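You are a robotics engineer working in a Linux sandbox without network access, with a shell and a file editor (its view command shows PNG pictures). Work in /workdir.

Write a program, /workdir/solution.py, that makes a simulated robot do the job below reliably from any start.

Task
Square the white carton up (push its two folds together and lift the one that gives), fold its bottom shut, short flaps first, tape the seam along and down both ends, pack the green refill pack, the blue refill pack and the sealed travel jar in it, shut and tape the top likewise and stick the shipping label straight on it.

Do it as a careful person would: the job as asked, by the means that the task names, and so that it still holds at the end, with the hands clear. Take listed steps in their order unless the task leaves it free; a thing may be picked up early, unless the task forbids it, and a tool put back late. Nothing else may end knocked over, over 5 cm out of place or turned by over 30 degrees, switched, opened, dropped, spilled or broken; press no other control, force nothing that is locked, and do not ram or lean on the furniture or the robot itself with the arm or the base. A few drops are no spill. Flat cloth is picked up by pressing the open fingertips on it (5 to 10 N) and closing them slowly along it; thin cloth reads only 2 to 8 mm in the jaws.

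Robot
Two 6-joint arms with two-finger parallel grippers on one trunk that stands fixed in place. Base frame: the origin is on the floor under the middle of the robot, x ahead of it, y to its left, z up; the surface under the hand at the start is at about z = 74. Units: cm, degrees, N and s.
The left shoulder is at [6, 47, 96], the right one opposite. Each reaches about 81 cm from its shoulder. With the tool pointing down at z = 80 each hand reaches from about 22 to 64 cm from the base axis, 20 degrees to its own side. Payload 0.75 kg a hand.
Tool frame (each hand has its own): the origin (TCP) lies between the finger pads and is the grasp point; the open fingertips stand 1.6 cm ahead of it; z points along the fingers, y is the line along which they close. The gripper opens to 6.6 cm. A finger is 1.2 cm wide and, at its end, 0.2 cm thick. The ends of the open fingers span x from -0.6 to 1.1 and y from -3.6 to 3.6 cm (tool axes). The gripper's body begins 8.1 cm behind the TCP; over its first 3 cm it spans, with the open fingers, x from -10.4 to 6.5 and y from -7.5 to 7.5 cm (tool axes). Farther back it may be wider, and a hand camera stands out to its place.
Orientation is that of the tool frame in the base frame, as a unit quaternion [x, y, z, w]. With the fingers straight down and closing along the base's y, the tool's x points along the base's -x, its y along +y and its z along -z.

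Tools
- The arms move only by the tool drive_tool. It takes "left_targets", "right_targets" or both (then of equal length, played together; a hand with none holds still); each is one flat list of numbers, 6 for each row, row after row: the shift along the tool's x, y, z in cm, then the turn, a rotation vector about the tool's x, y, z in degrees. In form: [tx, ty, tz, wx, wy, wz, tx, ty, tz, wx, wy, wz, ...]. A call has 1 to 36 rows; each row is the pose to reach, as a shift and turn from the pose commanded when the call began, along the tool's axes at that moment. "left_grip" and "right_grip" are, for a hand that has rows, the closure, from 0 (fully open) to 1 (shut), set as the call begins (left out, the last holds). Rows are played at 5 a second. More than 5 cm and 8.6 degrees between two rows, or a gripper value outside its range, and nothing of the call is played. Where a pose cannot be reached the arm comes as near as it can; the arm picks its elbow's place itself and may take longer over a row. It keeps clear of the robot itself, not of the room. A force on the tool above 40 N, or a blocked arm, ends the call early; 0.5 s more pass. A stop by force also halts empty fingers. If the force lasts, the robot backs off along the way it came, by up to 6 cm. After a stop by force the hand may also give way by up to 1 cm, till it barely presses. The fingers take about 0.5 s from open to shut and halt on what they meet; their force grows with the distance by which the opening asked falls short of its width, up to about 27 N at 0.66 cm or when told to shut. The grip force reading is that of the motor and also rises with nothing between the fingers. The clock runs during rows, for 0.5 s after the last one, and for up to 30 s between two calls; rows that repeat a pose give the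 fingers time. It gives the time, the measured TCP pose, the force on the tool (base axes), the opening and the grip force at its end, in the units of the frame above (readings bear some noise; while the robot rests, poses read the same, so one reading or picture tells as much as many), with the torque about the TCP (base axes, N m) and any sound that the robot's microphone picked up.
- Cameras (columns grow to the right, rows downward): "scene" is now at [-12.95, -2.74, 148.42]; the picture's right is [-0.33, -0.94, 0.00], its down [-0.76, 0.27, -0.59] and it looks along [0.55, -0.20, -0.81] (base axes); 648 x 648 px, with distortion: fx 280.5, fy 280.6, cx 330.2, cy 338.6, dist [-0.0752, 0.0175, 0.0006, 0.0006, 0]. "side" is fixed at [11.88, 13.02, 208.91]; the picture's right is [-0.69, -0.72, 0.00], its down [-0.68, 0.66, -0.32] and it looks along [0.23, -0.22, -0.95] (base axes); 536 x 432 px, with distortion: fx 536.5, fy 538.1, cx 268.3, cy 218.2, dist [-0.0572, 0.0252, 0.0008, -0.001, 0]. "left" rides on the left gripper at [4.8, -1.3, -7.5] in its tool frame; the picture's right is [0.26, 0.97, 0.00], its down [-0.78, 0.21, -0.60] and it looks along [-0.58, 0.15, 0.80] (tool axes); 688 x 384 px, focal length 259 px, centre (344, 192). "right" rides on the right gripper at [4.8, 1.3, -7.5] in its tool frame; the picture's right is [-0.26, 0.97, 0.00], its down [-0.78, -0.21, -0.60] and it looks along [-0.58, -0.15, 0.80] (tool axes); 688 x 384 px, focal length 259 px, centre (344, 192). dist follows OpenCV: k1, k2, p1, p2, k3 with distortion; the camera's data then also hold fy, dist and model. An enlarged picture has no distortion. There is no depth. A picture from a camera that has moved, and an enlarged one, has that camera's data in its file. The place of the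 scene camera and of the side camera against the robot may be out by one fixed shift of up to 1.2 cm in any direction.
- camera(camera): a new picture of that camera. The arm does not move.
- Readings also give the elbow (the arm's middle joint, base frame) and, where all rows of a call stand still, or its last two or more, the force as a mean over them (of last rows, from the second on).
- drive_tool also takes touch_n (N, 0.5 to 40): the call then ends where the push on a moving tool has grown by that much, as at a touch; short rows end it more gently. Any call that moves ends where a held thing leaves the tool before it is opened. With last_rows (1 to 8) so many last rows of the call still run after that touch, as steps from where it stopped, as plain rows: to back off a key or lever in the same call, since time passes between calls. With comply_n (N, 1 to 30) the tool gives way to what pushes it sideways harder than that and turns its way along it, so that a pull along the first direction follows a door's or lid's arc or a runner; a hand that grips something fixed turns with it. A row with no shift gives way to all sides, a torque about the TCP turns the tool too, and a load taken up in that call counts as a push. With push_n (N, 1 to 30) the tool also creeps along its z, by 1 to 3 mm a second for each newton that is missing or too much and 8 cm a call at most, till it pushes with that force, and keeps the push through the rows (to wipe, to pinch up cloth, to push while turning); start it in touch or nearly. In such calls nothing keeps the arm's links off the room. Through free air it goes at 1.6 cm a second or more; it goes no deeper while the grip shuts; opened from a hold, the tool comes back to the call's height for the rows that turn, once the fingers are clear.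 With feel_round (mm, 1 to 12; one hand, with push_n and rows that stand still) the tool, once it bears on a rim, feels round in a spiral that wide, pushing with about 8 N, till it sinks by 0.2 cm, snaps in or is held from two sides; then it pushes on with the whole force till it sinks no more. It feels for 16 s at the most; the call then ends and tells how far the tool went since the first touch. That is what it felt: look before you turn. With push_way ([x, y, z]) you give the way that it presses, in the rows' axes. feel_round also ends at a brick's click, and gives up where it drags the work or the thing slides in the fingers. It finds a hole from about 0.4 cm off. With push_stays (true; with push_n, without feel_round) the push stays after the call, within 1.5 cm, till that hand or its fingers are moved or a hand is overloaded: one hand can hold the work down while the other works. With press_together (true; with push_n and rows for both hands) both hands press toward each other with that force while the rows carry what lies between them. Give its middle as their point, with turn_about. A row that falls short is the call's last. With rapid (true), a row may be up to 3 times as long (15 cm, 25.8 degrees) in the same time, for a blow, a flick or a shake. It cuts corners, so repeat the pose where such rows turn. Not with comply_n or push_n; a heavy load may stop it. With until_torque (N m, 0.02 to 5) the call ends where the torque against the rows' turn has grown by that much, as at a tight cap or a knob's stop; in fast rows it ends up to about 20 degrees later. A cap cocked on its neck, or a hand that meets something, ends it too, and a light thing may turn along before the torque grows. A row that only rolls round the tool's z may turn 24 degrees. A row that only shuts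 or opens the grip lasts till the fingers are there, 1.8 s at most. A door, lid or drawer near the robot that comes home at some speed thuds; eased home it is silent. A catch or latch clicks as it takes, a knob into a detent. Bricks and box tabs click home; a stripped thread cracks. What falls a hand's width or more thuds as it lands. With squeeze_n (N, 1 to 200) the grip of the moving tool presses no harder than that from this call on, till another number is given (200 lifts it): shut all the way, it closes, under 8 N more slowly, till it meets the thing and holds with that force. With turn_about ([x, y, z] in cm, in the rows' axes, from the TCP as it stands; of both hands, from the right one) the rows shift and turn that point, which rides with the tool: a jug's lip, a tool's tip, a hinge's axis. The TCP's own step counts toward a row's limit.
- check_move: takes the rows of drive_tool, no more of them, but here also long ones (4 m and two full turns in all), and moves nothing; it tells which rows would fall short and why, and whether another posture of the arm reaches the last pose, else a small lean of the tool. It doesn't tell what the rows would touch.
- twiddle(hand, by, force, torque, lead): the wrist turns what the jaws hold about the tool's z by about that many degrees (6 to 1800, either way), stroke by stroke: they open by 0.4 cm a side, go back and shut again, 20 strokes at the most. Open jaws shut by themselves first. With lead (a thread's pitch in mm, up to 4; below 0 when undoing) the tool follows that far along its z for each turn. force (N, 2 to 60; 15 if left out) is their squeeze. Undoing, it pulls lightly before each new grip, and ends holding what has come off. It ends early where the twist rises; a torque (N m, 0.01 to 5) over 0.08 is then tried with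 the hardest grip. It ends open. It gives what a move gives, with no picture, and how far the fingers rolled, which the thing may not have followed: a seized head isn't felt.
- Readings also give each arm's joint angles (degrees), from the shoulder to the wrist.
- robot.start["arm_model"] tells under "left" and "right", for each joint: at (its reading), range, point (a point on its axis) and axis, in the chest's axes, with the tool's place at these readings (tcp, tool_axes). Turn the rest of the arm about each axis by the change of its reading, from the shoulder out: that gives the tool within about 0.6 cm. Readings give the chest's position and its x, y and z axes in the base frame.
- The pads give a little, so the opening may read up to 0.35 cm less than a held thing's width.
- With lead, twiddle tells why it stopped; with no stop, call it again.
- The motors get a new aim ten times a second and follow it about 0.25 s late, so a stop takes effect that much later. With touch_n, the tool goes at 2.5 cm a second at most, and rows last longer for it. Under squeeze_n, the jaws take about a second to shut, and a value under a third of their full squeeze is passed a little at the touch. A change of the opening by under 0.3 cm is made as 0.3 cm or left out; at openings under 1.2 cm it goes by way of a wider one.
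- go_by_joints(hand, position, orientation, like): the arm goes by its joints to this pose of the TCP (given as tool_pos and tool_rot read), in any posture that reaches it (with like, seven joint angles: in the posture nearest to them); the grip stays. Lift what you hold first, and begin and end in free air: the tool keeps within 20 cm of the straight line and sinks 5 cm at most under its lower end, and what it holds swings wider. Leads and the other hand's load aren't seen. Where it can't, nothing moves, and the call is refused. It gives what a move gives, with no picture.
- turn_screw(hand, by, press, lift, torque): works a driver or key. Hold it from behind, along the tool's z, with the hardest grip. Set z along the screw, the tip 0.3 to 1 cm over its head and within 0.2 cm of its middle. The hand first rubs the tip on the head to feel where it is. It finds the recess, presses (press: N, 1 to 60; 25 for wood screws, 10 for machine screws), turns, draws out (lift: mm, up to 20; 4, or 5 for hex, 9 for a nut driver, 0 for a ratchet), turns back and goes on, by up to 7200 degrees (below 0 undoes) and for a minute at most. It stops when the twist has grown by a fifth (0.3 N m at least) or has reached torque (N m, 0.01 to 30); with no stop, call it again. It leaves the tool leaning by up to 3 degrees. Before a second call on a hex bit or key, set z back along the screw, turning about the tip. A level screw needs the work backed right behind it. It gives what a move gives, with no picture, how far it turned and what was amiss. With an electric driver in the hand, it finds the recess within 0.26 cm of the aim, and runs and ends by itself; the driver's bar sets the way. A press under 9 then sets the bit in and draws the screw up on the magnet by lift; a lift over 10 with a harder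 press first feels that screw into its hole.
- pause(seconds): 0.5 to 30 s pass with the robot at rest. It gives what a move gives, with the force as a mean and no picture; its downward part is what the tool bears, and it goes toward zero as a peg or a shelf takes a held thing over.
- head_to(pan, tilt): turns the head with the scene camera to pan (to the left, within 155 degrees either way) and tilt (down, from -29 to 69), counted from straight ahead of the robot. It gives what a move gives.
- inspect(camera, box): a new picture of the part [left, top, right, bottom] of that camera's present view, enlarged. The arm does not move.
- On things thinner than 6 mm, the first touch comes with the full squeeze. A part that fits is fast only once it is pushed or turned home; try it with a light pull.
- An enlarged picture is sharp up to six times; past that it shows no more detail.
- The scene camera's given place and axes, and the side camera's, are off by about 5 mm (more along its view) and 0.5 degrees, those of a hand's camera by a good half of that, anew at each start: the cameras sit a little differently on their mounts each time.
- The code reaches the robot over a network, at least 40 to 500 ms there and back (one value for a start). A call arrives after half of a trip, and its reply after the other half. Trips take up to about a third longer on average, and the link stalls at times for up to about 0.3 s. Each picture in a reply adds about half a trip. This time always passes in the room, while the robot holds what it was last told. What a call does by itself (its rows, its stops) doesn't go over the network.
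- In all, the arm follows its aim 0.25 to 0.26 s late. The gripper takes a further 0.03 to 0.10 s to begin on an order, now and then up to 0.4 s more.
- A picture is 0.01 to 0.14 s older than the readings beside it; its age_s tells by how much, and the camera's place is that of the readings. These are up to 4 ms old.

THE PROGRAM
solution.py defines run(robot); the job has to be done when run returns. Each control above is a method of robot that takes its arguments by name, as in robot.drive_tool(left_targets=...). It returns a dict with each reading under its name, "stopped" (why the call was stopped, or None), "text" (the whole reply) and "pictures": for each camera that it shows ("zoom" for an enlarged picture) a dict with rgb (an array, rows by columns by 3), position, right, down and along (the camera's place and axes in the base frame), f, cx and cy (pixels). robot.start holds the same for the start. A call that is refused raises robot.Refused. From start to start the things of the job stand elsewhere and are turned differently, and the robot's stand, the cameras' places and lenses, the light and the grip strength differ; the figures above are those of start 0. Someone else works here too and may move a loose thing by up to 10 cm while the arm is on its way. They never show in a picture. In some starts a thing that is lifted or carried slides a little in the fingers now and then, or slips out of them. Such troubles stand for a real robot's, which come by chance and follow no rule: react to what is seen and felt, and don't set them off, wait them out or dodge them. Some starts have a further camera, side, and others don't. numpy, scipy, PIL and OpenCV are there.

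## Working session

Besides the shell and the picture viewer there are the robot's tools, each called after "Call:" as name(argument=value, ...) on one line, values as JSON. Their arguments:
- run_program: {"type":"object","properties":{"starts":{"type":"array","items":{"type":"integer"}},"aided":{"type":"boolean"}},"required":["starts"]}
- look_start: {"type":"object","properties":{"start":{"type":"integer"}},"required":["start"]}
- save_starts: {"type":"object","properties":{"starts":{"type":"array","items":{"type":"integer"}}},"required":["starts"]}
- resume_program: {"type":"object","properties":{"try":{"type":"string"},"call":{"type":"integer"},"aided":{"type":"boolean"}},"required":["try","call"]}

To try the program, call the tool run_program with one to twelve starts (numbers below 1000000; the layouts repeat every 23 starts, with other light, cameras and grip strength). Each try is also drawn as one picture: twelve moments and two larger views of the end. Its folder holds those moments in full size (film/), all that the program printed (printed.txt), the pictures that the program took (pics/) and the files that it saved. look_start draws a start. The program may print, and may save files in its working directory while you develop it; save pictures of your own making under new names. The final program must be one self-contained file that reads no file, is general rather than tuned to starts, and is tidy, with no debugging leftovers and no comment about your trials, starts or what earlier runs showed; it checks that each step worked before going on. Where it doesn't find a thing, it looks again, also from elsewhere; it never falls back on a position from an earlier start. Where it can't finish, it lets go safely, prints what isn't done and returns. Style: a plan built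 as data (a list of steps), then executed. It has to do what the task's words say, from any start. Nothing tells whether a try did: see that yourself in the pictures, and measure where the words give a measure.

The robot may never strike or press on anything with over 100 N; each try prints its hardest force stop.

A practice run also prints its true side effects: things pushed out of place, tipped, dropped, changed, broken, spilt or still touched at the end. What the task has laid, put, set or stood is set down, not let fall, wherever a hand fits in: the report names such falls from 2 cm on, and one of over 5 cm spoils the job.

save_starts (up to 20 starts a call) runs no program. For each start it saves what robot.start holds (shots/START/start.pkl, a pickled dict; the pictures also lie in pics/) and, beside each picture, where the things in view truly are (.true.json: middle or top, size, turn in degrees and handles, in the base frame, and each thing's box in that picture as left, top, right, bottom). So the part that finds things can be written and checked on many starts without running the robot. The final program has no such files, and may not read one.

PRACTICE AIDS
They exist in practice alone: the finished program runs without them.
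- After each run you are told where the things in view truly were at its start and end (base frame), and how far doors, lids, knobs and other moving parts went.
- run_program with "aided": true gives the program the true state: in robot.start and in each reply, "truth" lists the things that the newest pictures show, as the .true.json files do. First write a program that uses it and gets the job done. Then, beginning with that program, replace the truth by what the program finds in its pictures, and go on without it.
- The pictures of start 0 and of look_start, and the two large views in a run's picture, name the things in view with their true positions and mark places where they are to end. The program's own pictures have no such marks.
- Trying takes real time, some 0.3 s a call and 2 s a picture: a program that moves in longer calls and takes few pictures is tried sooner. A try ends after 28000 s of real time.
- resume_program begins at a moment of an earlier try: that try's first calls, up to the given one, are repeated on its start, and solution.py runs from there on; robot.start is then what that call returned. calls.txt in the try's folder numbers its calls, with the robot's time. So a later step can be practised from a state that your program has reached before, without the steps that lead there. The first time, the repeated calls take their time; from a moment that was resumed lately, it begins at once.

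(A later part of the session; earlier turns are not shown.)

```bash
cd /workdir; cat src/b_arm.py
```

```text
# ---------------------------------------------------------------- arms

UPPER, BEND, FORE, HAND = 30.594, 11.31, 30.0, 19.97
JOINT_LOW = vec(-175, -104, 2, -175, 8, -175)
JOINT_HIGH = vec(175, 70, 178, 175, 126, 175)
REACH = 59.0
FLANGE = frame(HAND * X, X, Y)
TIP, OPEN = vec(0.35, 0, 1.6), 6.6
PLATFORM = (shift(-15, 0, 78), vec(30, 70, 5.3))
MAST = (shift(-15, 0, 115), vec(6, 6, 40))
FINGER_BALLS = [(0.3, 0.2, 1.0, 0.6), (0, 0.5, -1.2, 1.3), (0, 1.0, -4.6, 2.6)]
BODY_BALLS = [(0, y, -8.9, 2.6) for y in (-5.5, -2, 2, 5.5)] + [
    (-0.4, 0, -12, 3), (-5, 0, -12.5, 1.8), (-8.2, 0, -12.4, 3.1), (0, 0, -16, 3.6), (0, 0, -20, 4)]


def tool(tip, z, y):
    """The pose with the middle of the fingertips at `tip`, pointing along z, closing along y."""
    return frame(tip, z, y) @ shift(-TIP)


def rolled(way, angle):
    """The same way with the hand rolled about its fingertips."""
    return np.asarray(way) @ spin(Z, angle, TIP)


def either(way):
    return np.array([way, rolled(way, 180)])


class Arm:
    """One arm, always in the posture with the elbow up and the wrist bent forward."""

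    def __init__(self, name):
        self.name = name
        self.side = 1 if name == 'left' else -1
        self.shoulder = vec(6, 47 * self.side, 96)
        self.zero = np.zeros(9)            # errors of the joint readings, then of the mount
        self.load = np.zeros((0, 4))       # balls around what the hand carries, in tool axes
        self.read = self.sent = None       # measured and commanded pose, as the motors have them
        self.gap, self.force, self.adrift = OPEN, 0 * Z, False

    def chain(self, q):
        """The elbow's place and the tool's pose at these joint angles."""
        q = np.moveaxis(q, -1, 0)
        elbow = shift(self.shoulder) @ spin(Z, q[0]) @ spin(Y, q[1] + BEND) @ shift(UPPER * Z)
        wrist = elbow @ spin(Y, q[2] - BEND - 90) @ shift(FORE * X)
        return spot(elbow), wrist @ spin(X, q[3]) @ spin(Y, q[4]) @ spin(X, q[5]) @ FLANGE

    def wrist(self, pose):
        return spot(pose) - HAND * pose[..., :3, 2] - self.shoulder

    def joints(self, pose):
        pose = np.asarray(pose)
        x, y, z = np.moveaxis(self.wrist(pose), -1, 0)
        fold = (x * x + y * y + z * z - UPPER ** 2 - FORE ** 2) / (2 * UPPER * FORE)
        fold = np.degrees(np.arccos(np.clip(fold, -1, 1)))
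        lift = atan(np.hypot(x, y), z) - atan(FORE * sin(fold), UPPER + FORE * cos(fold))
        m = spin(Y, 90 - lift - fold) @ spin(Z, -atan(y, x)) @ pose @ inverse(FLANGE)
        return np.stack([atan(y, x), lift - BEND, fold + BEND, atan(m[..., 1, 0], -m[..., 2, 0]),
                         np.degrees(np.arccos(np.clip(m[..., 0, 0], -1, 1))),
                         atan(m[..., 0, 1], m[..., 0, 2])], -1)

    def true(self, read, zero=None):
        zero = self.zero if zero is None else zero
        return shift(zero[6:]) @ self.chain(self.joints(read) + zero[:6])[1]

    def to_send(self, pose):
        return self.chain(self.joints(shift(-self.zero[6:]) @ pose) - self.zero[:6])[1]

    @property
    def pose(self):
        return self.true(self.read)

    @property
    def aim(self):
        return self.true(self.sent)

    def ease(self, poses):
        """How far inside its reach and joint limits (4 degrees to the cm) the arm is at each pose."""
        poses = np.asarray(poses)
        q = self.joints(poses)
        limits = np.minimum(q - JOINT_LOW, JOINT_HIGH - q).min(-1) / 4
        return np.minimum(limits, REACH - norm(self.wrist(poses)))

    def balls(self, poses, gap=None):
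        """Balls around the fingers, the hand, its load and the forearm."""
        poses = np.asarray(poses)
        gap = self.gap if gap is None else gap
        own = np.array([(x, s * (y + gap / 2), z, r) for x, y, z, r in FINGER_BALLS for s in (-1, 1)]
                       + BODY_BALLS + [(5.1, -1.3 * self.side, -7.6, 1.6)] + list(self.load))
        hand = carry(poses, own[:, :3])
        wrist = (self.wrist(poses) + self.shoulder)[..., None, :]
        elbow = self.chain(self.joints(poses))[0][..., None, :]
        places = np.concatenate([hand, wrist + (elbow - wrist) * np.linspace(0.2, 1, 5)[:, None]], -2)
        radii = np.broadcast_to(np.r_[own[:, 3], [4.0] * 5][:, None], places.shape[:-1] + (1,))
        return np.concatenate([places, radii], -1)


def ball_gap(these, those):
    """The least gap between two sets of balls."""
    apart = norm(these[..., :, None, :3] - those[..., None, :, :3])
    return (apart - these[..., :, None, 3] - those[..., None, :, 3]).min((-1, -2))


class Driver:
    """Moves the two arms along lines, and through free air around the things on the table."""

    def __init__(self, robot):
        self.robot = robot
        self.left, self.right = self.arms = Arm('left'), Arm('right')
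        self.blocks = {}                   # name -> box that the arms keep clear of
        self.heard = ''
        self.note(robot.start)
        for arm in self.arms:
            arm.sent, arm.adrift = arm.read, True

    def other(self, arm):
        return self.right if arm is self.left else self.left

    def note(self, reply):
        self.reply = reply
        self.heard += ' '.join(line for line in reply.get('text', '').split('\n') if 'heard' in line)
        for arm in self.arms:
            arm.read = shift(reply[arm.name + '_tool_pos'])
            arm.read[:3, :3] = Rotation.from_quat(reply[arm.name + '_tool_rot']).as_matrix()
            arm.gap = reply[arm.name + '_width']
            arm.force = np.array(reply[arm.name + '_contact_force'])

    def play(self, paths, gaps=None, **options):
        """Play rows of poses, {arm: poses}; tells whether they all ran."""
        count = max(map(len, paths.values()))
        for arm, path in paths.items():
            if arm.ease(path).min() < -1.2:
                raise Trouble(f'the {arm.name} arm cannot reach far enough')
        paths = {arm: arm.to_send(np.array(list(path) + [path[-1]] * (count - len(path))))
                 for arm, path in paths.items()}
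        for arm, gap in (gaps or {}).items():
            options[arm.name + '_grip'] = float(np.clip(1 - gap / OPEN, 0, 1))
        for first in range(0, count, 36):
            for arm, path in paths.items():
                rows = inverse(arm.sent) @ path[first:first + 36]
                options[arm.name + '_targets'] = np.hstack([spot(rows), turn_of(rows)]).ravel().tolist()
            self.note(self.robot.drive_tool(**options))
            short = bool(self.reply['stopped']) or 'out of reach' in self.reply['text']
            for arm, path in paths.items():
                arm.sent = arm.read if short else path[first:first + 36][-1]
                arm.adrift |= short
            if short:
                return False
        return True

    def lines(self, ways, gaps=None, step=2.0, turn=6.0, rest=1, **options):
        """Move in straight lines through the poses of {arm: poses}, both arms in step."""
        ways = {arm: [arm.aim] + list(np.reshape(way, (-1, 4, 4))) for arm, way in ways.items()}
        paths = {arm: [] for arm in ways}
        for i in range(1, min(map(len, ways.values()))):
            count = 1 + int(max(strides(way[i - 1], way[i], step, turn) for way in ways.values()))
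            for arm, way in ways.items():
                paths[arm] += [between(way[i - 1], way[i], (k + 1) / count) for k in range(count)]
        return self.play({arm: path + path[-1:] * rest for arm, path in paths.items()}, gaps, **options)

    def line(self, arm, way, gap=None, **options):
        return self.lines({arm: way}, None if gap is None else {arm: gap}, **options)

    def nudge(self, arm, move, **options):
        return self.line(arm, shift(move) @ arm.aim, **options)

    def grip(self, arm, gap, squeeze=200):
        self.line(arm, arm.aim, gap, rest=3 if squeeze == 200 else 6, squeeze_n=squeeze)
        return arm.gap

    def settle(self, arm, goal, within=0.2, axes=(1, 1, 1)):
        """Take up the sag and the lag of the soft joints, in free air."""
        for _ in range(3):
            miss = (spot(goal) - spot(arm.pose)) * axes
            if norm(miss) < within or norm(miss) > 3.5:
                break
            self.nudge(arm, miss)

    def room(self, arm, poses, skip=(), gap=None, at_work=False):
        """The least gap between the arm, at each pose, and what it must not touch.

        At work the fingers may touch the table, and the other arm is not reckoned with.
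        """
        balls = arm.balls(poses, gap)
        boxes = [PLATFORM, MAST] + [box for name, box in self.blocks.items() if name not in skip]
        gaps = [box_gap(box, balls).min(-1) for box in boxes]
        gaps.append((balls[..., 2] - balls[..., 3])[..., 6 * at_work:].min(-1) - TABLE)
        if not at_work:
            gaps.append(ball_gap(balls, self.other(arm).balls(self.other(arm).pose)) - 1)
        return np.min(gaps, 0)

    def merit(self, arm, ways, skip=(), gap=OPEN):
        """The margin that the arm has all along each way of key poses."""
        ways = np.asarray(ways)
        merit = arm.ease(ways).min(-1)
        if ways.shape[-3] > 1:
            merit = np.where(np.abs(np.diff(arm.joints(ways), axis=-2)).max((-1, -2)) > 150, -20.0, merit)
        merit, hopeful = np.array(merit), merit > -3
        merit[hopeful] = np.minimum(merit[hopeful], self.room(arm, ways[hopeful], skip, gap, True).min(-1))
        return merit

    def choose(self, arm, ways, skip=(), gap=OPEN):
        """The best of several ways to do one thing; of nearly equal ones, the first."""
        merit = np.minimum(self.merit(arm, ways, skip, gap), 4)
        return np.asarray(ways)[np.argmax(merit > merit.max() - 0.5)]

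    def route(self, arm, goal, gap, upright):
        """Poses that lead clear of everything to the goal: the shortest way through a road map."""
        rng = np.random.default_rng(0)
        ends = np.array([arm.aim, goal])
        near = np.minimum(self.room(arm, ends, gap=gap) - 0.3, 2.5)

        def leg(a, b):
            share = np.linspace(0, 1, 3 + int(np.abs(q[a] - q[b]).max() / 2.5))
            if upright:
                return np.array([between(nodes[a], nodes[b], s) for s in share])
            return arm.chain(q[a] + np.outer(share, q[b] - q[a]))[1]

        def free(poses):
            needs = [n + 0.4 * norm(spot(poses) - spot(end)) + 0.05 * norm(turn_of(inverse(end) @ poses))
                     for n, end in zip(near, ends)]
            needed = np.minimum(np.minimum(*needs), 2.5)
            return (self.room(arm, poses, gap=gap) >= needed) & (arm.ease(poses) > -1)

        nodes = list(ends) + [shift(0, 0, up) @ end @ shift(0, 0, -back) for end in ends
                              for up in (0, 5, 10, 16, 24) for back in (0, 6, 12) if up or back]
        nodes += [shift(rng.normal((-3, 4 * arm.side, 12), 9)) @ between(*ends, rng.random())
                  for _ in range(120)]
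        nodes = np.array(nodes)
        nodes = nodes[free(nodes) | (np.arange(len(nodes)) < 2)]
        q = arm.joints(nodes)
        cost = 2 + norm(spot(nodes)[:, None] - spot(nodes)) + 0.15 * norm(q[:, None] - q)
        legs = {}
        for _ in range(600):
            before = dijkstra(cost, indices=0, return_predecessors=True)[1]
            if before[1] < 0:
                break
            way = [1]
            while way[0]:
                way.insert(0, before[way[0]])
            for a, b in zip(way, way[1:]):
                if (a, b) not in legs:
                    legs[a, b] = poses = leg(a, b)
                    if not free(poses).all() or np.abs(np.diff(arm.joints(poses), axis=0)).max() > 40:
                        cost[a, b] = cost[b, a] = 0
                        break
            else:
                return np.concatenate([legs[pair] for pair in zip(way, way[1:])])
        raise Trouble(f'no free way for the {arm.name} arm')

    def travel(self, arm, goal, gap=None, upright=False, step=4.0, turn=7.5):
        """Go through free air; `upright` keeps a load from being tipped on the way."""
        if arm.ease(goal) < -1:
            raise Trouble(f'the {arm.name} arm cannot reach far enough')
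        poses = self.route(arm, goal, max(arm.gap, gap or 0), upright)
        length = np.r_[0, np.cumsum([strides(a, b, step, turn) + 1e-6 for a, b in zip(poses, poses[1:])])]
        marks = np.interp(np.linspace(0, length[-1], 2 + int(length[-1]))[1:], length, np.arange(len(poses)))
        path = [between(poses[int(m)], poses[min(int(m) + 1, len(poses) - 1)], m % 1) for m in marks]
        if not self.play({arm: path + path[-1:]}, None if gap is None else {arm: gap}):
            raise Trouble(f'the {arm.name} arm was stopped on its way')
        if arm.adrift:
            self.note(self.robot.go_by_joints(
                hand=arm.name, position=spot(arm.sent).tolist(), like=self.reply[arm.name + '_joint angles'],
                orientation=Rotation.from_matrix(arm.sent[:3, :3]).as_quat().tolist()))
            arm.adrift = False

    def park(self, arm, gap=None):
        self.travel(arm, frame((22, 52 if arm is self.left else -70, 108), -Z, Y), gap)
```

```bash
cd /workdir; cat src/c_eye.py src/d_fit.py
```

```text
# ---------------------------------------------------------------- the scene camera

FINGER_END = np.array([*product((-0.17, 0.85), (0, 0.15), [1.6]), *product((-1.25, 1.4), (0.28, 1.5), [-1.4])])


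class View:
    """One enlarged picture, with the camera's place corrected by `fix`."""

    def __init__(self, picture, fix):
        self.picture = picture
        self.rgb = np.asarray(picture['rgb'], np.float32)
        self.grey = self.rgb.mean(2)
        self.focal = vec(picture['f'], picture.get('fy', picture['f']))
        self.centre = vec(picture['cx'], picture['cy'])
        self.mend(fix)

    def mend(self, fix):
        given = np.column_stack([self.picture[axis] for axis in ('right', 'down', 'along')])
        self.axes = screw(0 * Z, fix[3:])[:3, :3] @ given
        self.eye = self.picture['position'] + fix[:3]

    def pixel(self, points):
        local = (np.asarray(points) - self.eye) @ self.axes
        return local[..., :2] / local[..., 2:] * self.focal + self.centre

    def scale(self, point):
        """Pixels to the cm at this point."""
        return self.focal[0] / ((point - self.eye) @ self.axes[:, 2])

    def ground(self, pixels, z):
        """Where these pixels lie on the level plane at height z."""
        flat = (np.asarray(pixels) - self.centre) / self.focal
        rays = np.concatenate([flat, np.ones_like(flat[..., :1])], -1) @ self.axes.T
        return self.eye + rays * (z - self.eye[2]) / rays[..., 2:]

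    def at(self, pixels, image=None):
        """The picture's values at these pixels; NaN outside it."""
        image = self.rgb if image is None else image
        flat = np.asarray(pixels, np.float32).reshape(-1, 2)
        grid = np.resize(flat, (len(flat) // 512 + 1, 512, 2))
        values = cv2.remap(image, grid, None, cv2.INTER_LINEAR, borderValue=(np.nan,) * 4)
        return values.reshape(-1, *image.shape[2:])[:len(flat)].reshape(np.shape(pixels)[:-1] + image.shape[2:])

    def hidden(self, points, balls):
        """Whether balls stand between the camera and each point."""
        rays, middles = np.asarray(points) - self.eye, balls[:, :3] - self.eye
        along = unit(rays) @ middles.T
        aside = (middles ** 2).sum(1) - along ** 2
        return ((aside < balls[:, 3] ** 2) & (along < norm(rays)[..., None] + balls[:, 3])).any(-1)


class Eye:
    def __init__(self, robot):
        self.robot = robot
        self.fix = np.zeros(6)
        robot.head_to(pan=-10, tilt=50)
        self.whole = View(robot.camera(camera='scene')['pictures']['scene'], self.fix)

    def look(self, point, half):
        """An enlarged picture that spans `half` to each side of the point."""
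        size = vec(*self.whole.grey.shape[::-1])
        radius = np.clip(half * self.whole.scale(point), size.min() / 12, size.min() / 2)
        middle = np.clip(self.whole.pixel(point), radius, size - radius)
        box = [int(v) for v in (*(middle - radius), *(middle + radius))]
        return View(self.robot.inspect(camera='scene', box=box)['pictures']['zoom'], self.fix)

    def mend(self, fix):
        self.fix = fix
        self.whole.mend(fix)


def finger_end(pose, gap, side):
    return carry(pose, (FINGER_END + gap / 2 * Y) * vec(1, side, 1))


def find_finger(view, end, radius):
    """The pixel of a fingertip, by the dark wedge of the finger's end; None where it isn't clear."""
    wedge = view.pixel(end)
    tip, root, scale = wedge[:4].mean(0), wedge[4:].mean(0), view.scale(end[0])
    half = int(3.6 * scale)
    inside = np.zeros((2 * half + 1,) * 2, np.uint8)
    cv2.fillConvexPoly(inside, cv2.convexHull(np.int32((wedge - tip + half) * 16)), 1, shift=4)
    depth = cv2.distanceTransform(inside, cv2.DIST_L2, 5) - cv2.distanceTransform(1 - inside, cv2.DIST_L2, 5)
    grid = np.dstack(np.meshgrid(*[np.arange(-half, half + 1)] * 2))
    band = (np.abs(depth) < 0.3 * scale) & (grid @ (root - tip) < 0.7 * norm(root - tip) ** 2)
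    dark, light = band & (depth > 0), band & (depth < 0)
    kernel = np.float32(light / light.sum() - dark / dark.sum())
    bright = np.percentile(view.grey, 85)
    match = cv2.filter2D(np.clip((view.grey / bright - 0.4) / 0.2, 0, 1), -1, kernel)
    rows, columns = np.indices(match.shape)
    match[np.hypot(columns - tip[0], rows - tip[1]) > radius * scale] = 0
    top = np.maximum(match - match.max() + 0.03, 0)
    if match.max() < 0.7:
        return None
    return vec((top * columns).sum(), (top * rows).sum()) / top.sum()


class Calibration:
    """Finds the camera's true place and the joints' zero errors from sightings of the fingertips."""

    DOUBT = np.r_[[0.9] * 3, [0.4] * 3, np.tile([0.7, 0.35, 0.35, 2.5, 2, 3.5, 0.25, 0.25, 0.2], 2)]

    def __init__(self, driver, eye):
        self.driver, self.eye = driver, eye
        self.errors = np.zeros(24)
        self.sightings, self.touches = [], []

    @staticmethod
    def zero(errors, arm):
        return errors[6:15] if arm.side > 0 else errors[15:]

    def tips(self, errors, view, arm, reads, gap):
        view.mend(errors[:6])
        ends = [finger_end(np.eye(4), gap, side)[:4].mean(0) for side in (-1, 1)]
        return view.pixel(carry(arm.true(reads, self.zero(errors, arm)), ends))

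    def misses(self, errors):
        return np.array([(self.tips(errors, view, arm, read, gap)[k] - pixel) / view.scale(spot(read))
                         for view, arm, read, gap, k, pixel in self.sightings])

    def solve(self):
        def residuals(errors):
            miss = self.misses(errors).ravel() / 0.07
            heights = [carry(arm.true(read, self.zero(errors, arm)), TIP)[2] - TABLE for arm, read in self.touches]
            return np.r_[miss / (1 + (miss / 2.5) ** 2) ** 0.25, np.array(heights) / 0.08, errors / self.DOUBT]
        self.errors = least_squares(residuals, self.errors, diff_step=1e-4, x_scale=self.DOUBT).x
        self.eye.mend(self.errors[:6])
        for arm in self.driver.arms:
            arm.zero = self.zero(self.errors, arm)

    def poses(self, arm, backdrop, count):
        """Poses that show both fingertips before a light ground and tell the most."""
        rng, poses = np.random.default_rng(1), []
        light = cv2.erode(cv2.medianBlur(backdrop.grey, 5), np.ones((13, 13)))
        for _ in range(1500):
            tip = rng.uniform((22, -15, 86), (52, 35, 106)) if arm.side > 0 else rng.uniform((22, -55, 86), (52, 5, 108))
            pose = shift(tip) @ spin(Z, rng.uniform(-130, 40) * arm.side) @ spin(Y, rng.uniform(100, 200))
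            poses.append(pose @ spin(Z, rng.uniform(0, 360)) @ shift(-TIP))
        poses = np.array(poses)
        poses = poses[(arm.ease(poses) > 2) & (self.driver.room(arm, poses, gap=OPEN) > 2.5)]
        good = []
        for pose, balls in zip(poses, arm.balls(poses, OPEN)):
            tips = carry(pose, [(0, -3.3, 0.8), (0, 3.3, 0.8)])
            sight = np.abs(unit(tips[0] - backdrop.eye) @ pose[:3, :3])
            good.append(sight[2] < 0.65 and sight[1] < 0.75
                        and not backdrop.hidden(tips, balls[6:] + vec(0, 0, 0, 2)).any()
                        and (backdrop.at(backdrop.pixel(tips), light) > 0.55 * np.percentile(light, 85)).all())
        poses = poses[np.array(good)]
        base = self.tips(0 * self.DOUBT, backdrop, arm, poses, OPEN)
        slopes = np.stack([self.tips(0.1 * step, backdrop, arm, poses, OPEN) - base
                           for step in np.diag(self.DOUBT)], -1).reshape(len(poses), 4, -1)
        slopes = slopes / (0.1 * 0.07 * backdrop.scale(spot(poses))[:, None, None])
        known, chosen = np.eye(24), []
        for _ in range(count):
            gains = np.linalg.slogdet(np.eye(4) + slopes @ np.linalg.inv(known) @ slopes.transpose(0, 2, 1))[1]
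            gains[chosen] = -1
            chosen.append(gains.argmax())
            known += slopes[chosen[-1]].T @ slopes[chosen[-1]]
        return sorted(poses[chosen], key=lambda pose: arm.joints(pose)[5])

    def sight(self, arm):
        view = self.eye.look(spot(arm.pose), 13)
        for k, side in enumerate((-1, 1)):
            pixel = find_finger(view, finger_end(arm.pose, arm.gap, side), 2.5)
            if pixel is not None:
                self.sightings.append((view, arm, arm.read, arm.gap, k, pixel))


# ---------------------------------------------------------------- fitting models to a picture
# A model is an array of probes (x, y, z, tangent x, y, z, kind, weight). Each says what should show at
# its place: an edge along the tangent, or a colour.

EDGE, BUSY, GREEN, BLUE, YELLOW, TAN, DARK, LIGHT, MASKED = 0, *range(8, 16)
BLURS = (1.0, 0.35, 0.11)


def probes(points, kind, weight=1.0, tangents=0.0):
    rows = np.zeros(np.shape(points)[:-1] + (8,))
    rows[..., :3], rows[..., 3:6], rows[..., 6], rows[..., 7] = points, tangents, kind, weight
    return rows


def stroke(a, b, count, weight=1.0):
    a, b = np.asarray(a, float)[..., None, :], np.asarray(b, float)[..., None, :]
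    return probes(a + (b - a) * ((np.arange(count) + 0.5) / count)[:, None], EDGE, weight, unit(b - a))


def outline(points, weight=1.0):
    points = np.asarray(points, float)
    return np.concatenate([stroke(a, b, 1 + int(norm(b - a) / 0.8), weight)
                           for a, b in zip(points, np.roll(points, -1, 0))])


def ring(x, y, z, radius, kind, weight=1.0, arc=(0, 360)):
    angles = np.linspace(*arc, 4 + int(radius * abs(arc[1] - arc[0]) / 50), endpoint=False)
    spokes = np.stack([cos(angles), sin(angles), 0 * angles], -1)
    return probes(vec(x, y, z) + radius * spokes, kind, weight, np.cross(Z, spokes))


def patch(xs, ys, z, kind, weight=1.0):
    return probes(np.array(list(product(xs, ys, [z])), float), kind, weight)


def rectangle(x, y, z):
    return [(x, y, z), (-x, y, z), (-x, -y, z), (x, -y, z)]


def posed(poses, model):
    """The model's probes at each of these poses."""
    moved = carry(poses, model[..., :3])
    return np.concatenate([moved, model[..., 3:6] @ np.swapaxes(poses[..., :3, :3], -1, -2),
                           np.broadcast_to(model[..., 6:], moved.shape[:-1] + (2,))], -1)


def levels(params, z):
    """Level poses at height z from rows that begin with x, y and yaw."""
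    poses = spin(Z, params[..., 2])
    poses[..., :2, 3], poses[..., 2, 3] = params[..., :2], z
    return poses


class Features:
    """Maps of a picture's edges and colours, without the arms, at three degrees of blur."""

    def __init__(self, view, point, balls, white):
        self.view, scale = view, view.scale(point)
        rgb = cv2.GaussianBlur(view.rgb, (0, 0), 1.0)
        hue, colour, value = cv2.split(cv2.cvtColor(np.float32(rgb / white), cv2.COLOR_RGB2HSV))
        arms = np.zeros(value.shape, np.uint8)
        for ball in balls[(balls[:, :3] - view.eye) @ view.axes[:, 2] > 10]:
            cv2.circle(arms, np.int32(view.pixel(ball[:3])).tolist(), int((ball[3] + 1.2) * view.scale(ball[:3])), 1, -1)
        arms = cv2.dilate(arms & (value < 0.55) & (colour < 0.35), np.ones((7, 7), np.uint8))

        def tinted(low, high, least):
            return (hue > low) & (hue < high) & (colour > least) & (value > 0.15)

        edges = self.edges(rgb) * (1 - arms)
        colours = np.float32([tinted(80, 165, 0.3), tinted(190, 240, 0.33), tinted(38, 62, 0.45), tinted(8, 38, 0.38),
                              value < 0.6, (value > 0.85) & (colour < 0.2)]) * (1 - arms)
        self.maps = []
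        for blur in BLURS:
            sigma = max(blur * scale, 1.0)
            maps = [self.blurred(edge, sigma) * sigma * 2.5 for edge in (*edges, edges.max(0))]
            maps += [self.blurred(layer, sigma * 0.6) for layer in (*colours, np.float32(arms))]
            maps = np.uint8(np.clip(maps, 0, 1) * 255)
            maps[:, [0, -1]] = maps[:, :, [0, -1]] = 0
            maps[MASKED, [0, -1]] = maps[MASKED, :, [0, -1]] = 255
            self.maps.append(maps)

    @staticmethod
    def blurred(image, sigma):
        if sigma < 3:
            return cv2.GaussianBlur(image, (0, 0), sigma)
        small = cv2.resize(image, None, fx=1 / 3, fy=1 / 3, interpolation=cv2.INTER_AREA)
        return cv2.resize(cv2.GaussianBlur(small, (0, 0), sigma / 3), image.shape[::-1])

    @staticmethod
    def edges(rgb):
        """Thin edges, sorted into eight directions."""
        mix = np.float32([[0.33, 0.34, 0.33], [0.25, 0, -0.25], [-0.15, 0.3, -0.15]])
        logs = np.log(rgb + 25) @ mix.T
        across, down = cv2.Sobel(logs, -1, 1, 0) / 8, cv2.Sobel(logs, -1, 0, 1) / 8
        strongest = np.hypot(across, down).argmax(2)[..., None]
        across, down = (np.take_along_axis(slope, strongest, 2)[..., 0] for slope in (across, down))
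        strength = np.hypot(across, down) + 1e-9
        rows, columns = np.indices(strength.shape, np.float32)
        crest = np.all([strength >= cv2.remap(strength, columns + k * across / strength, rows + k * down / strength,
                                              cv2.INTER_LINEAR) for k in (-1, 1)], 0)
        weight = crest * np.clip((strength / np.median(strength) - 2) / 3, 0, 1)
        angle = atan(across, -down)
        return np.float32([weight * np.maximum(cos(2 * (angle - 22.5 * k)), 0) ** 3 for k in range(8)])

    def values(self, model, blur=2, kind=None):
        pixels = self.view.pixel(model[..., :3])
        if kind is None:
            way = self.view.pixel(model[..., :3] + 0.2 * model[..., 3:6]) - pixels
            kind = np.where(model[..., 6] == EDGE, np.rint(atan(way[..., 1], way[..., 0]) / 22.5) % 8, model[..., 6])
        maps = self.maps[blur]
        pixels = np.clip(np.rint(pixels), 0, vec(*maps.shape[:0:-1]) - 1).astype(int)
        return maps[np.asarray(kind, int), pixels[..., 1], pixels[..., 0]] / 255

    def score(self, model, blur):
        return (self.values(model, blur) * model[..., 7]).sum(-1)

    def quality(self, model):
        """The share of the model that the picture bears out, of all that the arms leave in view."""
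        weight = np.maximum(model[:, 7], 0)
        return self.score(model, 2) / max(weight @ (1 - self.values(model, 2, MASKED)), 0.4 * weight.sum())

    def fit(self, model, start, spread, steps):
        """The parameters, within start +- spread, at which model(parameters) fits best.

        `steps` are the changes that move the model by about 1 cm; the first three are searched together.
        """
        rng = np.random.default_rng(0)
        start, spread, steps = (np.asarray(v, float) for v in (start, spread, steps))

        def ranked(cloud, blur):
            cloud = np.clip(cloud, start - spread, start + spread)
            scores = np.concatenate([self.score(model(part), blur) for part in np.array_split(cloud, 1 + len(cloud) // 800)])
            return cloud[np.argsort(-scores)]

        def refined(best, stages):
            for blur, width in stages:
                if width > 0.3:
                    for k in range(3, len(start)):
                        scan = np.linspace(-1, 1, 3 + int(8 * spread[k] / steps[k])) * spread[k] + start[k] - best[k]
                        best = ranked(best + np.outer(scan, np.eye(len(start))[k]), blur)[0]
                jumps = rng.normal(size=(120, len(start))) * (rng.random((120, len(start))) < max(0.5, 2.5 / len(start)))
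                best = ranked(best + jumps * steps * width * (np.arange(120) > 0)[:, None], blur)[0]
            return best

        count = int(np.clip(np.prod(1 + 1.5 * spread[:3] / steps[:3]), 100, 30000))
        cloud = start + spread * rng.uniform(-1, 1, (count, len(start))) * (np.arange(len(start)) < 3)
        cloud, seeds = ranked(cloud, 0), [start]
        while len(seeds) < 7 and len(cloud):
            seeds.append(cloud[0])
            cloud = cloud[norm((cloud - cloud[0]) / steps) > 2.5]
        rough = [refined(seed, ((0, 0.6), (1, 0.5), (1, 0.25), (2, 0.15))) for seed in seeds]
        return refined(ranked(np.array(rough), 2)[0], ((1, 0.31), (2, 0.15), (2, 0.08), (2, 0.05)))
```

```bash
cd /workdir; cat src/d_model.py src/e_sight.py
```

```text
# ---------------------------------------------------------------- the things

END, SIDE = 11.175, 7.675          # from the carton's middle to the middle of its end and side walls
WALL, FLAP, CARD = 6.05, 7.6, 0.35  # half the walls' height, the flaps' length, the card's thickness
ON_FLAPS, ON_BOTTOM = TABLE + 2 * WALL + FLAP, TABLE + 2 * WALL + CARD / 2
GOODS = {'green pack': vec(5.75, 2.6, 2), 'blue pack': vec(5.75, 2.6, 2), 'jar': vec(2.8, 2.8, 5.1)}
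FEEDER, LABEL = vec(7.3, 6, 3.8), vec(5.7, 3.8, 0)

# The gun's axes: x runs from the handle to the nose, y toward the roll; the origin is in the roller.
GUN_GRIP, GUN_HEIGHT = vec(-23.0, 3.8, 0), 2.9
GUN_BALLS = np.array([(-27.5, 3.8, 0, 2.2), (-19, 3.8, 0, 2.2), (-10.5, 6.2, 0, 6), (-4, 2.5, 0, 3.2), (0, 0, 0, 2.6)])


def tube_balls(shears):
    """Balls along the rims of the lying carton, from the middle of the wall that it lies on."""
    return np.array([(x + up * 2 * SIDE * cos(shear), y, 0.5 + up * 2 * SIDE * sin(shear), 0.3)
                     for shear, x, y, up in product(shears, np.linspace(-END, END, 5), (-13.6, -7, 0, 7, 13.6),
                                                    (0, 0.33, 0.67, 1))])


def box_balls(half, middle=(0, 0, 0)):
    """Small balls all over a box."""
    grid = product(*[np.linspace(-h, h, 2 + int(h / 2.5)) for h in half])
    return np.array([(*(np.array(point) + middle), 0.3) for point in grid])


def placed(pose, balls):
    points = carry(pose, balls[:, :3])
    return np.concatenate([points, np.broadcast_to(balls[:, 3:], points.shape[:-1] + (1,))], -1)


def pack_model(colour):
    return np.concatenate([outline(rectangle(*GOODS['green pack'])),
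                           patch((-5.4, -4, -2.3), (-2.2, -1.2, 1.2, 2.2), 2, colour, 2),
                           patch((-1.4, 0.5, 3, 5.4), (-2.3, 0, 2.3), 2, LIGHT)])


GOODS_MODELS = {
    'green pack': pack_model(GREEN), 'blue pack': pack_model(BLUE),
    'jar': np.concatenate([ring(0, 0, 5.1, 0.4, YELLOW, 2), ring(0, 0, 5.1, 1.05, YELLOW, 2), ring(0, 0, 5.1, 1.3, EDGE),
                           ring(0, 0, 5.1, 1.8, TAN), ring(0, 0, 5.1, 2.85, EDGE, 0.5)])}
LABEL_MODEL = np.concatenate([outline(rectangle(*LABEL)), patch(np.linspace(-5.3, 5.3, 8), (-3.5, 3.5), 0, LIGHT, 1.5),
                              patch(np.linspace(-3, 6.4, 8), (-4.5, 4.5), 0, DARK, 1.5),
                              patch([6.4], (-3, -1, 1, 3), 0, DARK, 1.5)])
LYING_GUN_MODEL = np.concatenate([
    ring(-10.55, 6.2, 2.5, 5.4, EDGE), ring(-10.55, 6.2, 2.5, 3.7, EDGE), ring(-10.55, 6.2, 2.5, 4.6, TAN),
    ring(-10.55, 6.2, 2.5, 2.6, BLUE), ring(0, 0, 2.7, 1.2, EDGE, 2), ring(0, 0, 2.7, 0.7, DARK, 2),
    patch(np.linspace(-29, -17.5, 10), (3.2, 4.4), 1.5, BLUE, 1.5),
    patch(np.linspace(-29, -19, 8), (1.8, 7.2), 1.5, BLUE, -1)])


def carton_panels(shear, upper, lower):
    """The corner and the two sides of each wall and flap, about the carton's middle.

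    `upper` and `lower` are the angles of the left, right, near and far flap at each end.
    """
    along = 11 * X + np.zeros(np.shape(shear) + (3,))
    across = 7.5 * np.stack([cos(shear), sin(shear), 0 * shear], -1)
    panels = []
    for k, (middle, half) in enumerate(((-along, across), (along, -across), (-across, -along), (across, along))):
        out = np.cross(Z, unit(half))
        middle, reach = middle + out * CARD / 2, WALL - 0.4 * (k < 2)
        panels.append((middle - half - reach * Z, 2 * half, 2 * reach * Z + 0 * half))
        half = half - 0.3 * unit(half)
        for up, angles in ((Z, upper), (-Z, lower)):
            angle = np.asarray(angles)[..., k, None]
            panels.append((middle - half + reach * up, 2 * half, FLAP * (up * cos(angle) - out * sin(angle))))
    return np.moveaxis(np.array(panels), (0, 1), (-3, -2))


def carton_layout():
    """The carton's probes: on which panel each lies, where, along which of its sides, its kind and weight."""
    rows = []
    for panel in range(12):
        count, wall = (7 if panel < 6 else 10), panel % 3 == 0
        for s in (np.arange(count) + 0.5) / count:
            rows += [] if wall else [(panel, s, 0, 1, EDGE, 0.6), (panel, s, 1, 1, EDGE, 1.2)]
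        for t in (np.arange(7 if wall else 4) + 0.5) / (7 if wall else 4):
            rows += [(panel, s, t, 2, EDGE, 1) for s in ((0,) if wall else (0, 1))]
        rows += [(panel, s, t, 1, BUSY, -0.7) for s in (0.2, 0.4, 0.6, 0.8) for t in (0.33, 0.67)]
    return np.array(rows)


CARTON_LAYOUT = carton_layout()


def carton_model(panels, layout=CARTON_LAYOUT):
    own = panels[..., layout[:, 0].astype(int), :, :]
    points = own[..., 0, :] + layout[:, 1:2] * own[..., 1, :] + layout[:, 2:3] * own[..., 2, :]
    return probes(points, layout[:, 4], layout[:, 5], unit(np.where(layout[:, 3:4] == 1, own[..., 1, :], own[..., 2, :])))


def in_view(points, eye, panels):
    """Whether no panel stands between the eye and each point."""
    rays = unit(eye - points)[:, None, :, None] + np.zeros((len(panels), 1, 1))
    sides = np.broadcast_to(np.swapaxes(panels[:, 1:], 1, 2), rays.shape[:-1] + (2,))
    offsets = (points[:, None] - panels[:, 0])[..., None]
    s, t, distance = np.moveaxis(np.linalg.solve(np.concatenate([sides, -rays], -1), offsets)[..., 0], -1, 0)
    return ~((np.abs(s - 0.5) < 0.52) & (np.abs(t - 0.5) < 0.52) & (distance > 0.45)).any(1)


# ---------------------------------------------------------------- seeing the things

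class Sight:
    """Knows where the things are. Each see_ method looks anew and tells whether the thing has moved."""

    def __init__(self, robot):
        self.driver, self.eye = Driver(robot), Eye(robot)
        self.calibration = Calibration(self.driver, self.eye)
        self.goods, self.shear = {}, 2

    def features(self, point, half):
        balls = np.concatenate([arm.balls(arm.pose) for arm in self.driver.arms])
        return Features(self.eye.look(point, half), point, balls, self.white)

    @staticmethod
    def locate(features, model, pose, spread):
        """Fit a rigid model that lies level, near this pose."""
        z, size = pose[2, 3], norm(model[:, :2]).mean()
        found = features.fit(lambda params: posed(levels(params, z), model),
                             (*spot(pose)[:2], heading(pose)), spread, (1, 1, 50 / size))
        return levels(found, z), features.quality(posed(levels(found, z), model))

    def find(self, name, model, pose, spreads, least):
        """Look for a thing ever more widely about this pose, and then closely where it seems to be."""
        size = norm(model[:, :2]).max()
        for spread in spreads:
            found, quality = self.locate(self.features(spot(pose), max(spread[:2]) + size), model, pose, spread)
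            if max(spread[:2]) > 15:
                found, quality = self.locate(self.features(spot(found), 4 + size), model, found, (3, 3, min(15, spread[2])))
            if quality > least:
                return found
        raise Trouble(f'the {name} is not to be seen')

    def see_table(self):
        """The table's colour, which stands for white, and its front edge."""
        view = self.eye.look(vec(40, -10, TABLE), 50)
        xs = np.arange(14, 45, 0.2)
        grid = np.dstack(np.broadcast_arrays(xs, np.arange(-60, 38.0)[:, None], TABLE))
        rgb = view.at(view.pixel(grid))
        self.white = np.nanmedian(rgb[:, xs > 33], (0, 1))
        profile = np.nanpercentile(rgb.mean(2), 60, axis=0)
        self.edge = xs[(xs < 36) & (profile < 0.7 * self.white.mean())].max(initial=15) + 0.2

    def see_all(self):
        self.see_table()
        blocks, middle = self.driver.blocks, self.edge + 18
        for name, half in GOODS.items():
            self.goods.setdefault(name, level(middle, 10, TABLE + half[2], 0))
            self.see_item(name, (24, 32))
        self.label = self.find('label', LABEL_MODEL, level(middle + 10, 8, TABLE + 7.5, 0), [(20, 22, 45)], 0.6)
        blocks['feeder'] = (self.label @ shift(1.4, 0, -3.8), FEEDER)
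        self.gun = level(middle + 15, -62, TABLE + GUN_HEIGHT, 0)
        self.see_gun((24, 24, 45))
        self.flat = level(middle, -18, TABLE, -80)
        self.see_lying((18, 18, 32))
        far = carry(self.flat, [(-END, 14, 0), (26, 14, 0)])
        blocks['leaflet'] = (shift(min(far[:, 0].max() + 1, 62) + 15, far[:, 1].mean(), 87), vec(15, 26, 14))
        blocks.pop('unseen', None)

    def set_item(self, name, pose):
        self.goods[name] = pose
        self.driver.blocks[name] = (pose, GOODS[name])

    def see_item(self, name, reach=(12, 12)):
        old, turn = self.goods[name], 0 if name == 'jar' else 180
        new = self.find(name, GOODS_MODELS[name], old, [(*reach, turn), (35, 40, turn)], 0.55)
        self.set_item(name, new @ spin(Z, 180 * round(wrap(heading(old) - heading(new)) / 180)))
        return strides(old, self.goods[name], 0.5, 6) > 1

    def see_gun(self, spread=(12, 12, 40)):
        old = self.gun
        self.gun = self.find('tape gun', LYING_GUN_MODEL, old, [spread, (30, 30, 60)], 0.5)
        self.driver.blocks['gun'] = (self.gun @ shift(-14, 5, 0), vec(15.5, 6.7, GUN_HEIGHT))
        return strides(old, self.gun, 0.5, 3) > 1

    def fit_carton(self, features, shape, start, spread, steps):
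        """Fit the carton; shape(parameters) gives its pose and its panels."""
        for _ in range(2):
            pose, panels = shape(np.asarray(start, float))
            shown = in_view(carton_model(panels)[:, :3], carry(inverse(pose), features.view.eye), panels)

            def model(params, layout=CARTON_LAYOUT[shown]):
                poses, panels = shape(params)
                return posed(poses, carton_model(panels, layout))

            start = features.fit(model, start, spread, steps)
            spread = np.minimum(spread, np.asarray(steps) * 1.5)
        return start, features.quality(model(start))

    def set_lying(self, flat, shear):
        self.flat, self.shear = flat, shear
        lean, height = SIDE * cos(shear), SIDE * sin(shear) + CARD / 2
        self.driver.blocks['carton'] = (flat @ shift(lean, 0, height), vec(END + abs(lean) + 0.2, WALL + FLAP, height))

    @staticmethod
    def lying_shape(params):
        shear = params[..., 3]
        middle = spin(X, 90 + 0 * shear)
        middle[..., 0, 3], middle[..., 2, 3] = 7.5 * cos(shear), CARD + 7.5 * sin(shear)
        return levels(params, TABLE) @ middle, carton_panels(shear, np.zeros(4), np.zeros(4))

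    def see_lying(self, spread=(11, 11, 25), give=0):
        """`give` is by how much the walls' angle may have changed."""
        old = self.flat
        features = self.features(carry(old, (7.5 * cos(self.shear), 0, 7.5 * sin(self.shear))), 18 + max(spread[:2]))
        found, self.quality = self.fit_carton(features, self.lying_shape, (*spot(old)[:2], heading(old), self.shear),
                                              (*spread, give), (1, 1, 4, 4))
        if self.quality < 0.25:
            raise Trouble('the carton is not to be seen')
        self.set_lying(levels(found, TABLE), found[3])
        return strides(old, self.flat, 1, 4) > 1

    def set_standing(self, top, flaps=FLAP):
        self.top = top
        self.driver.blocks['carton'] = (top @ shift(0, 0, flaps - 14), vec(END + 0.5, SIDE + 0.5, 14))
```

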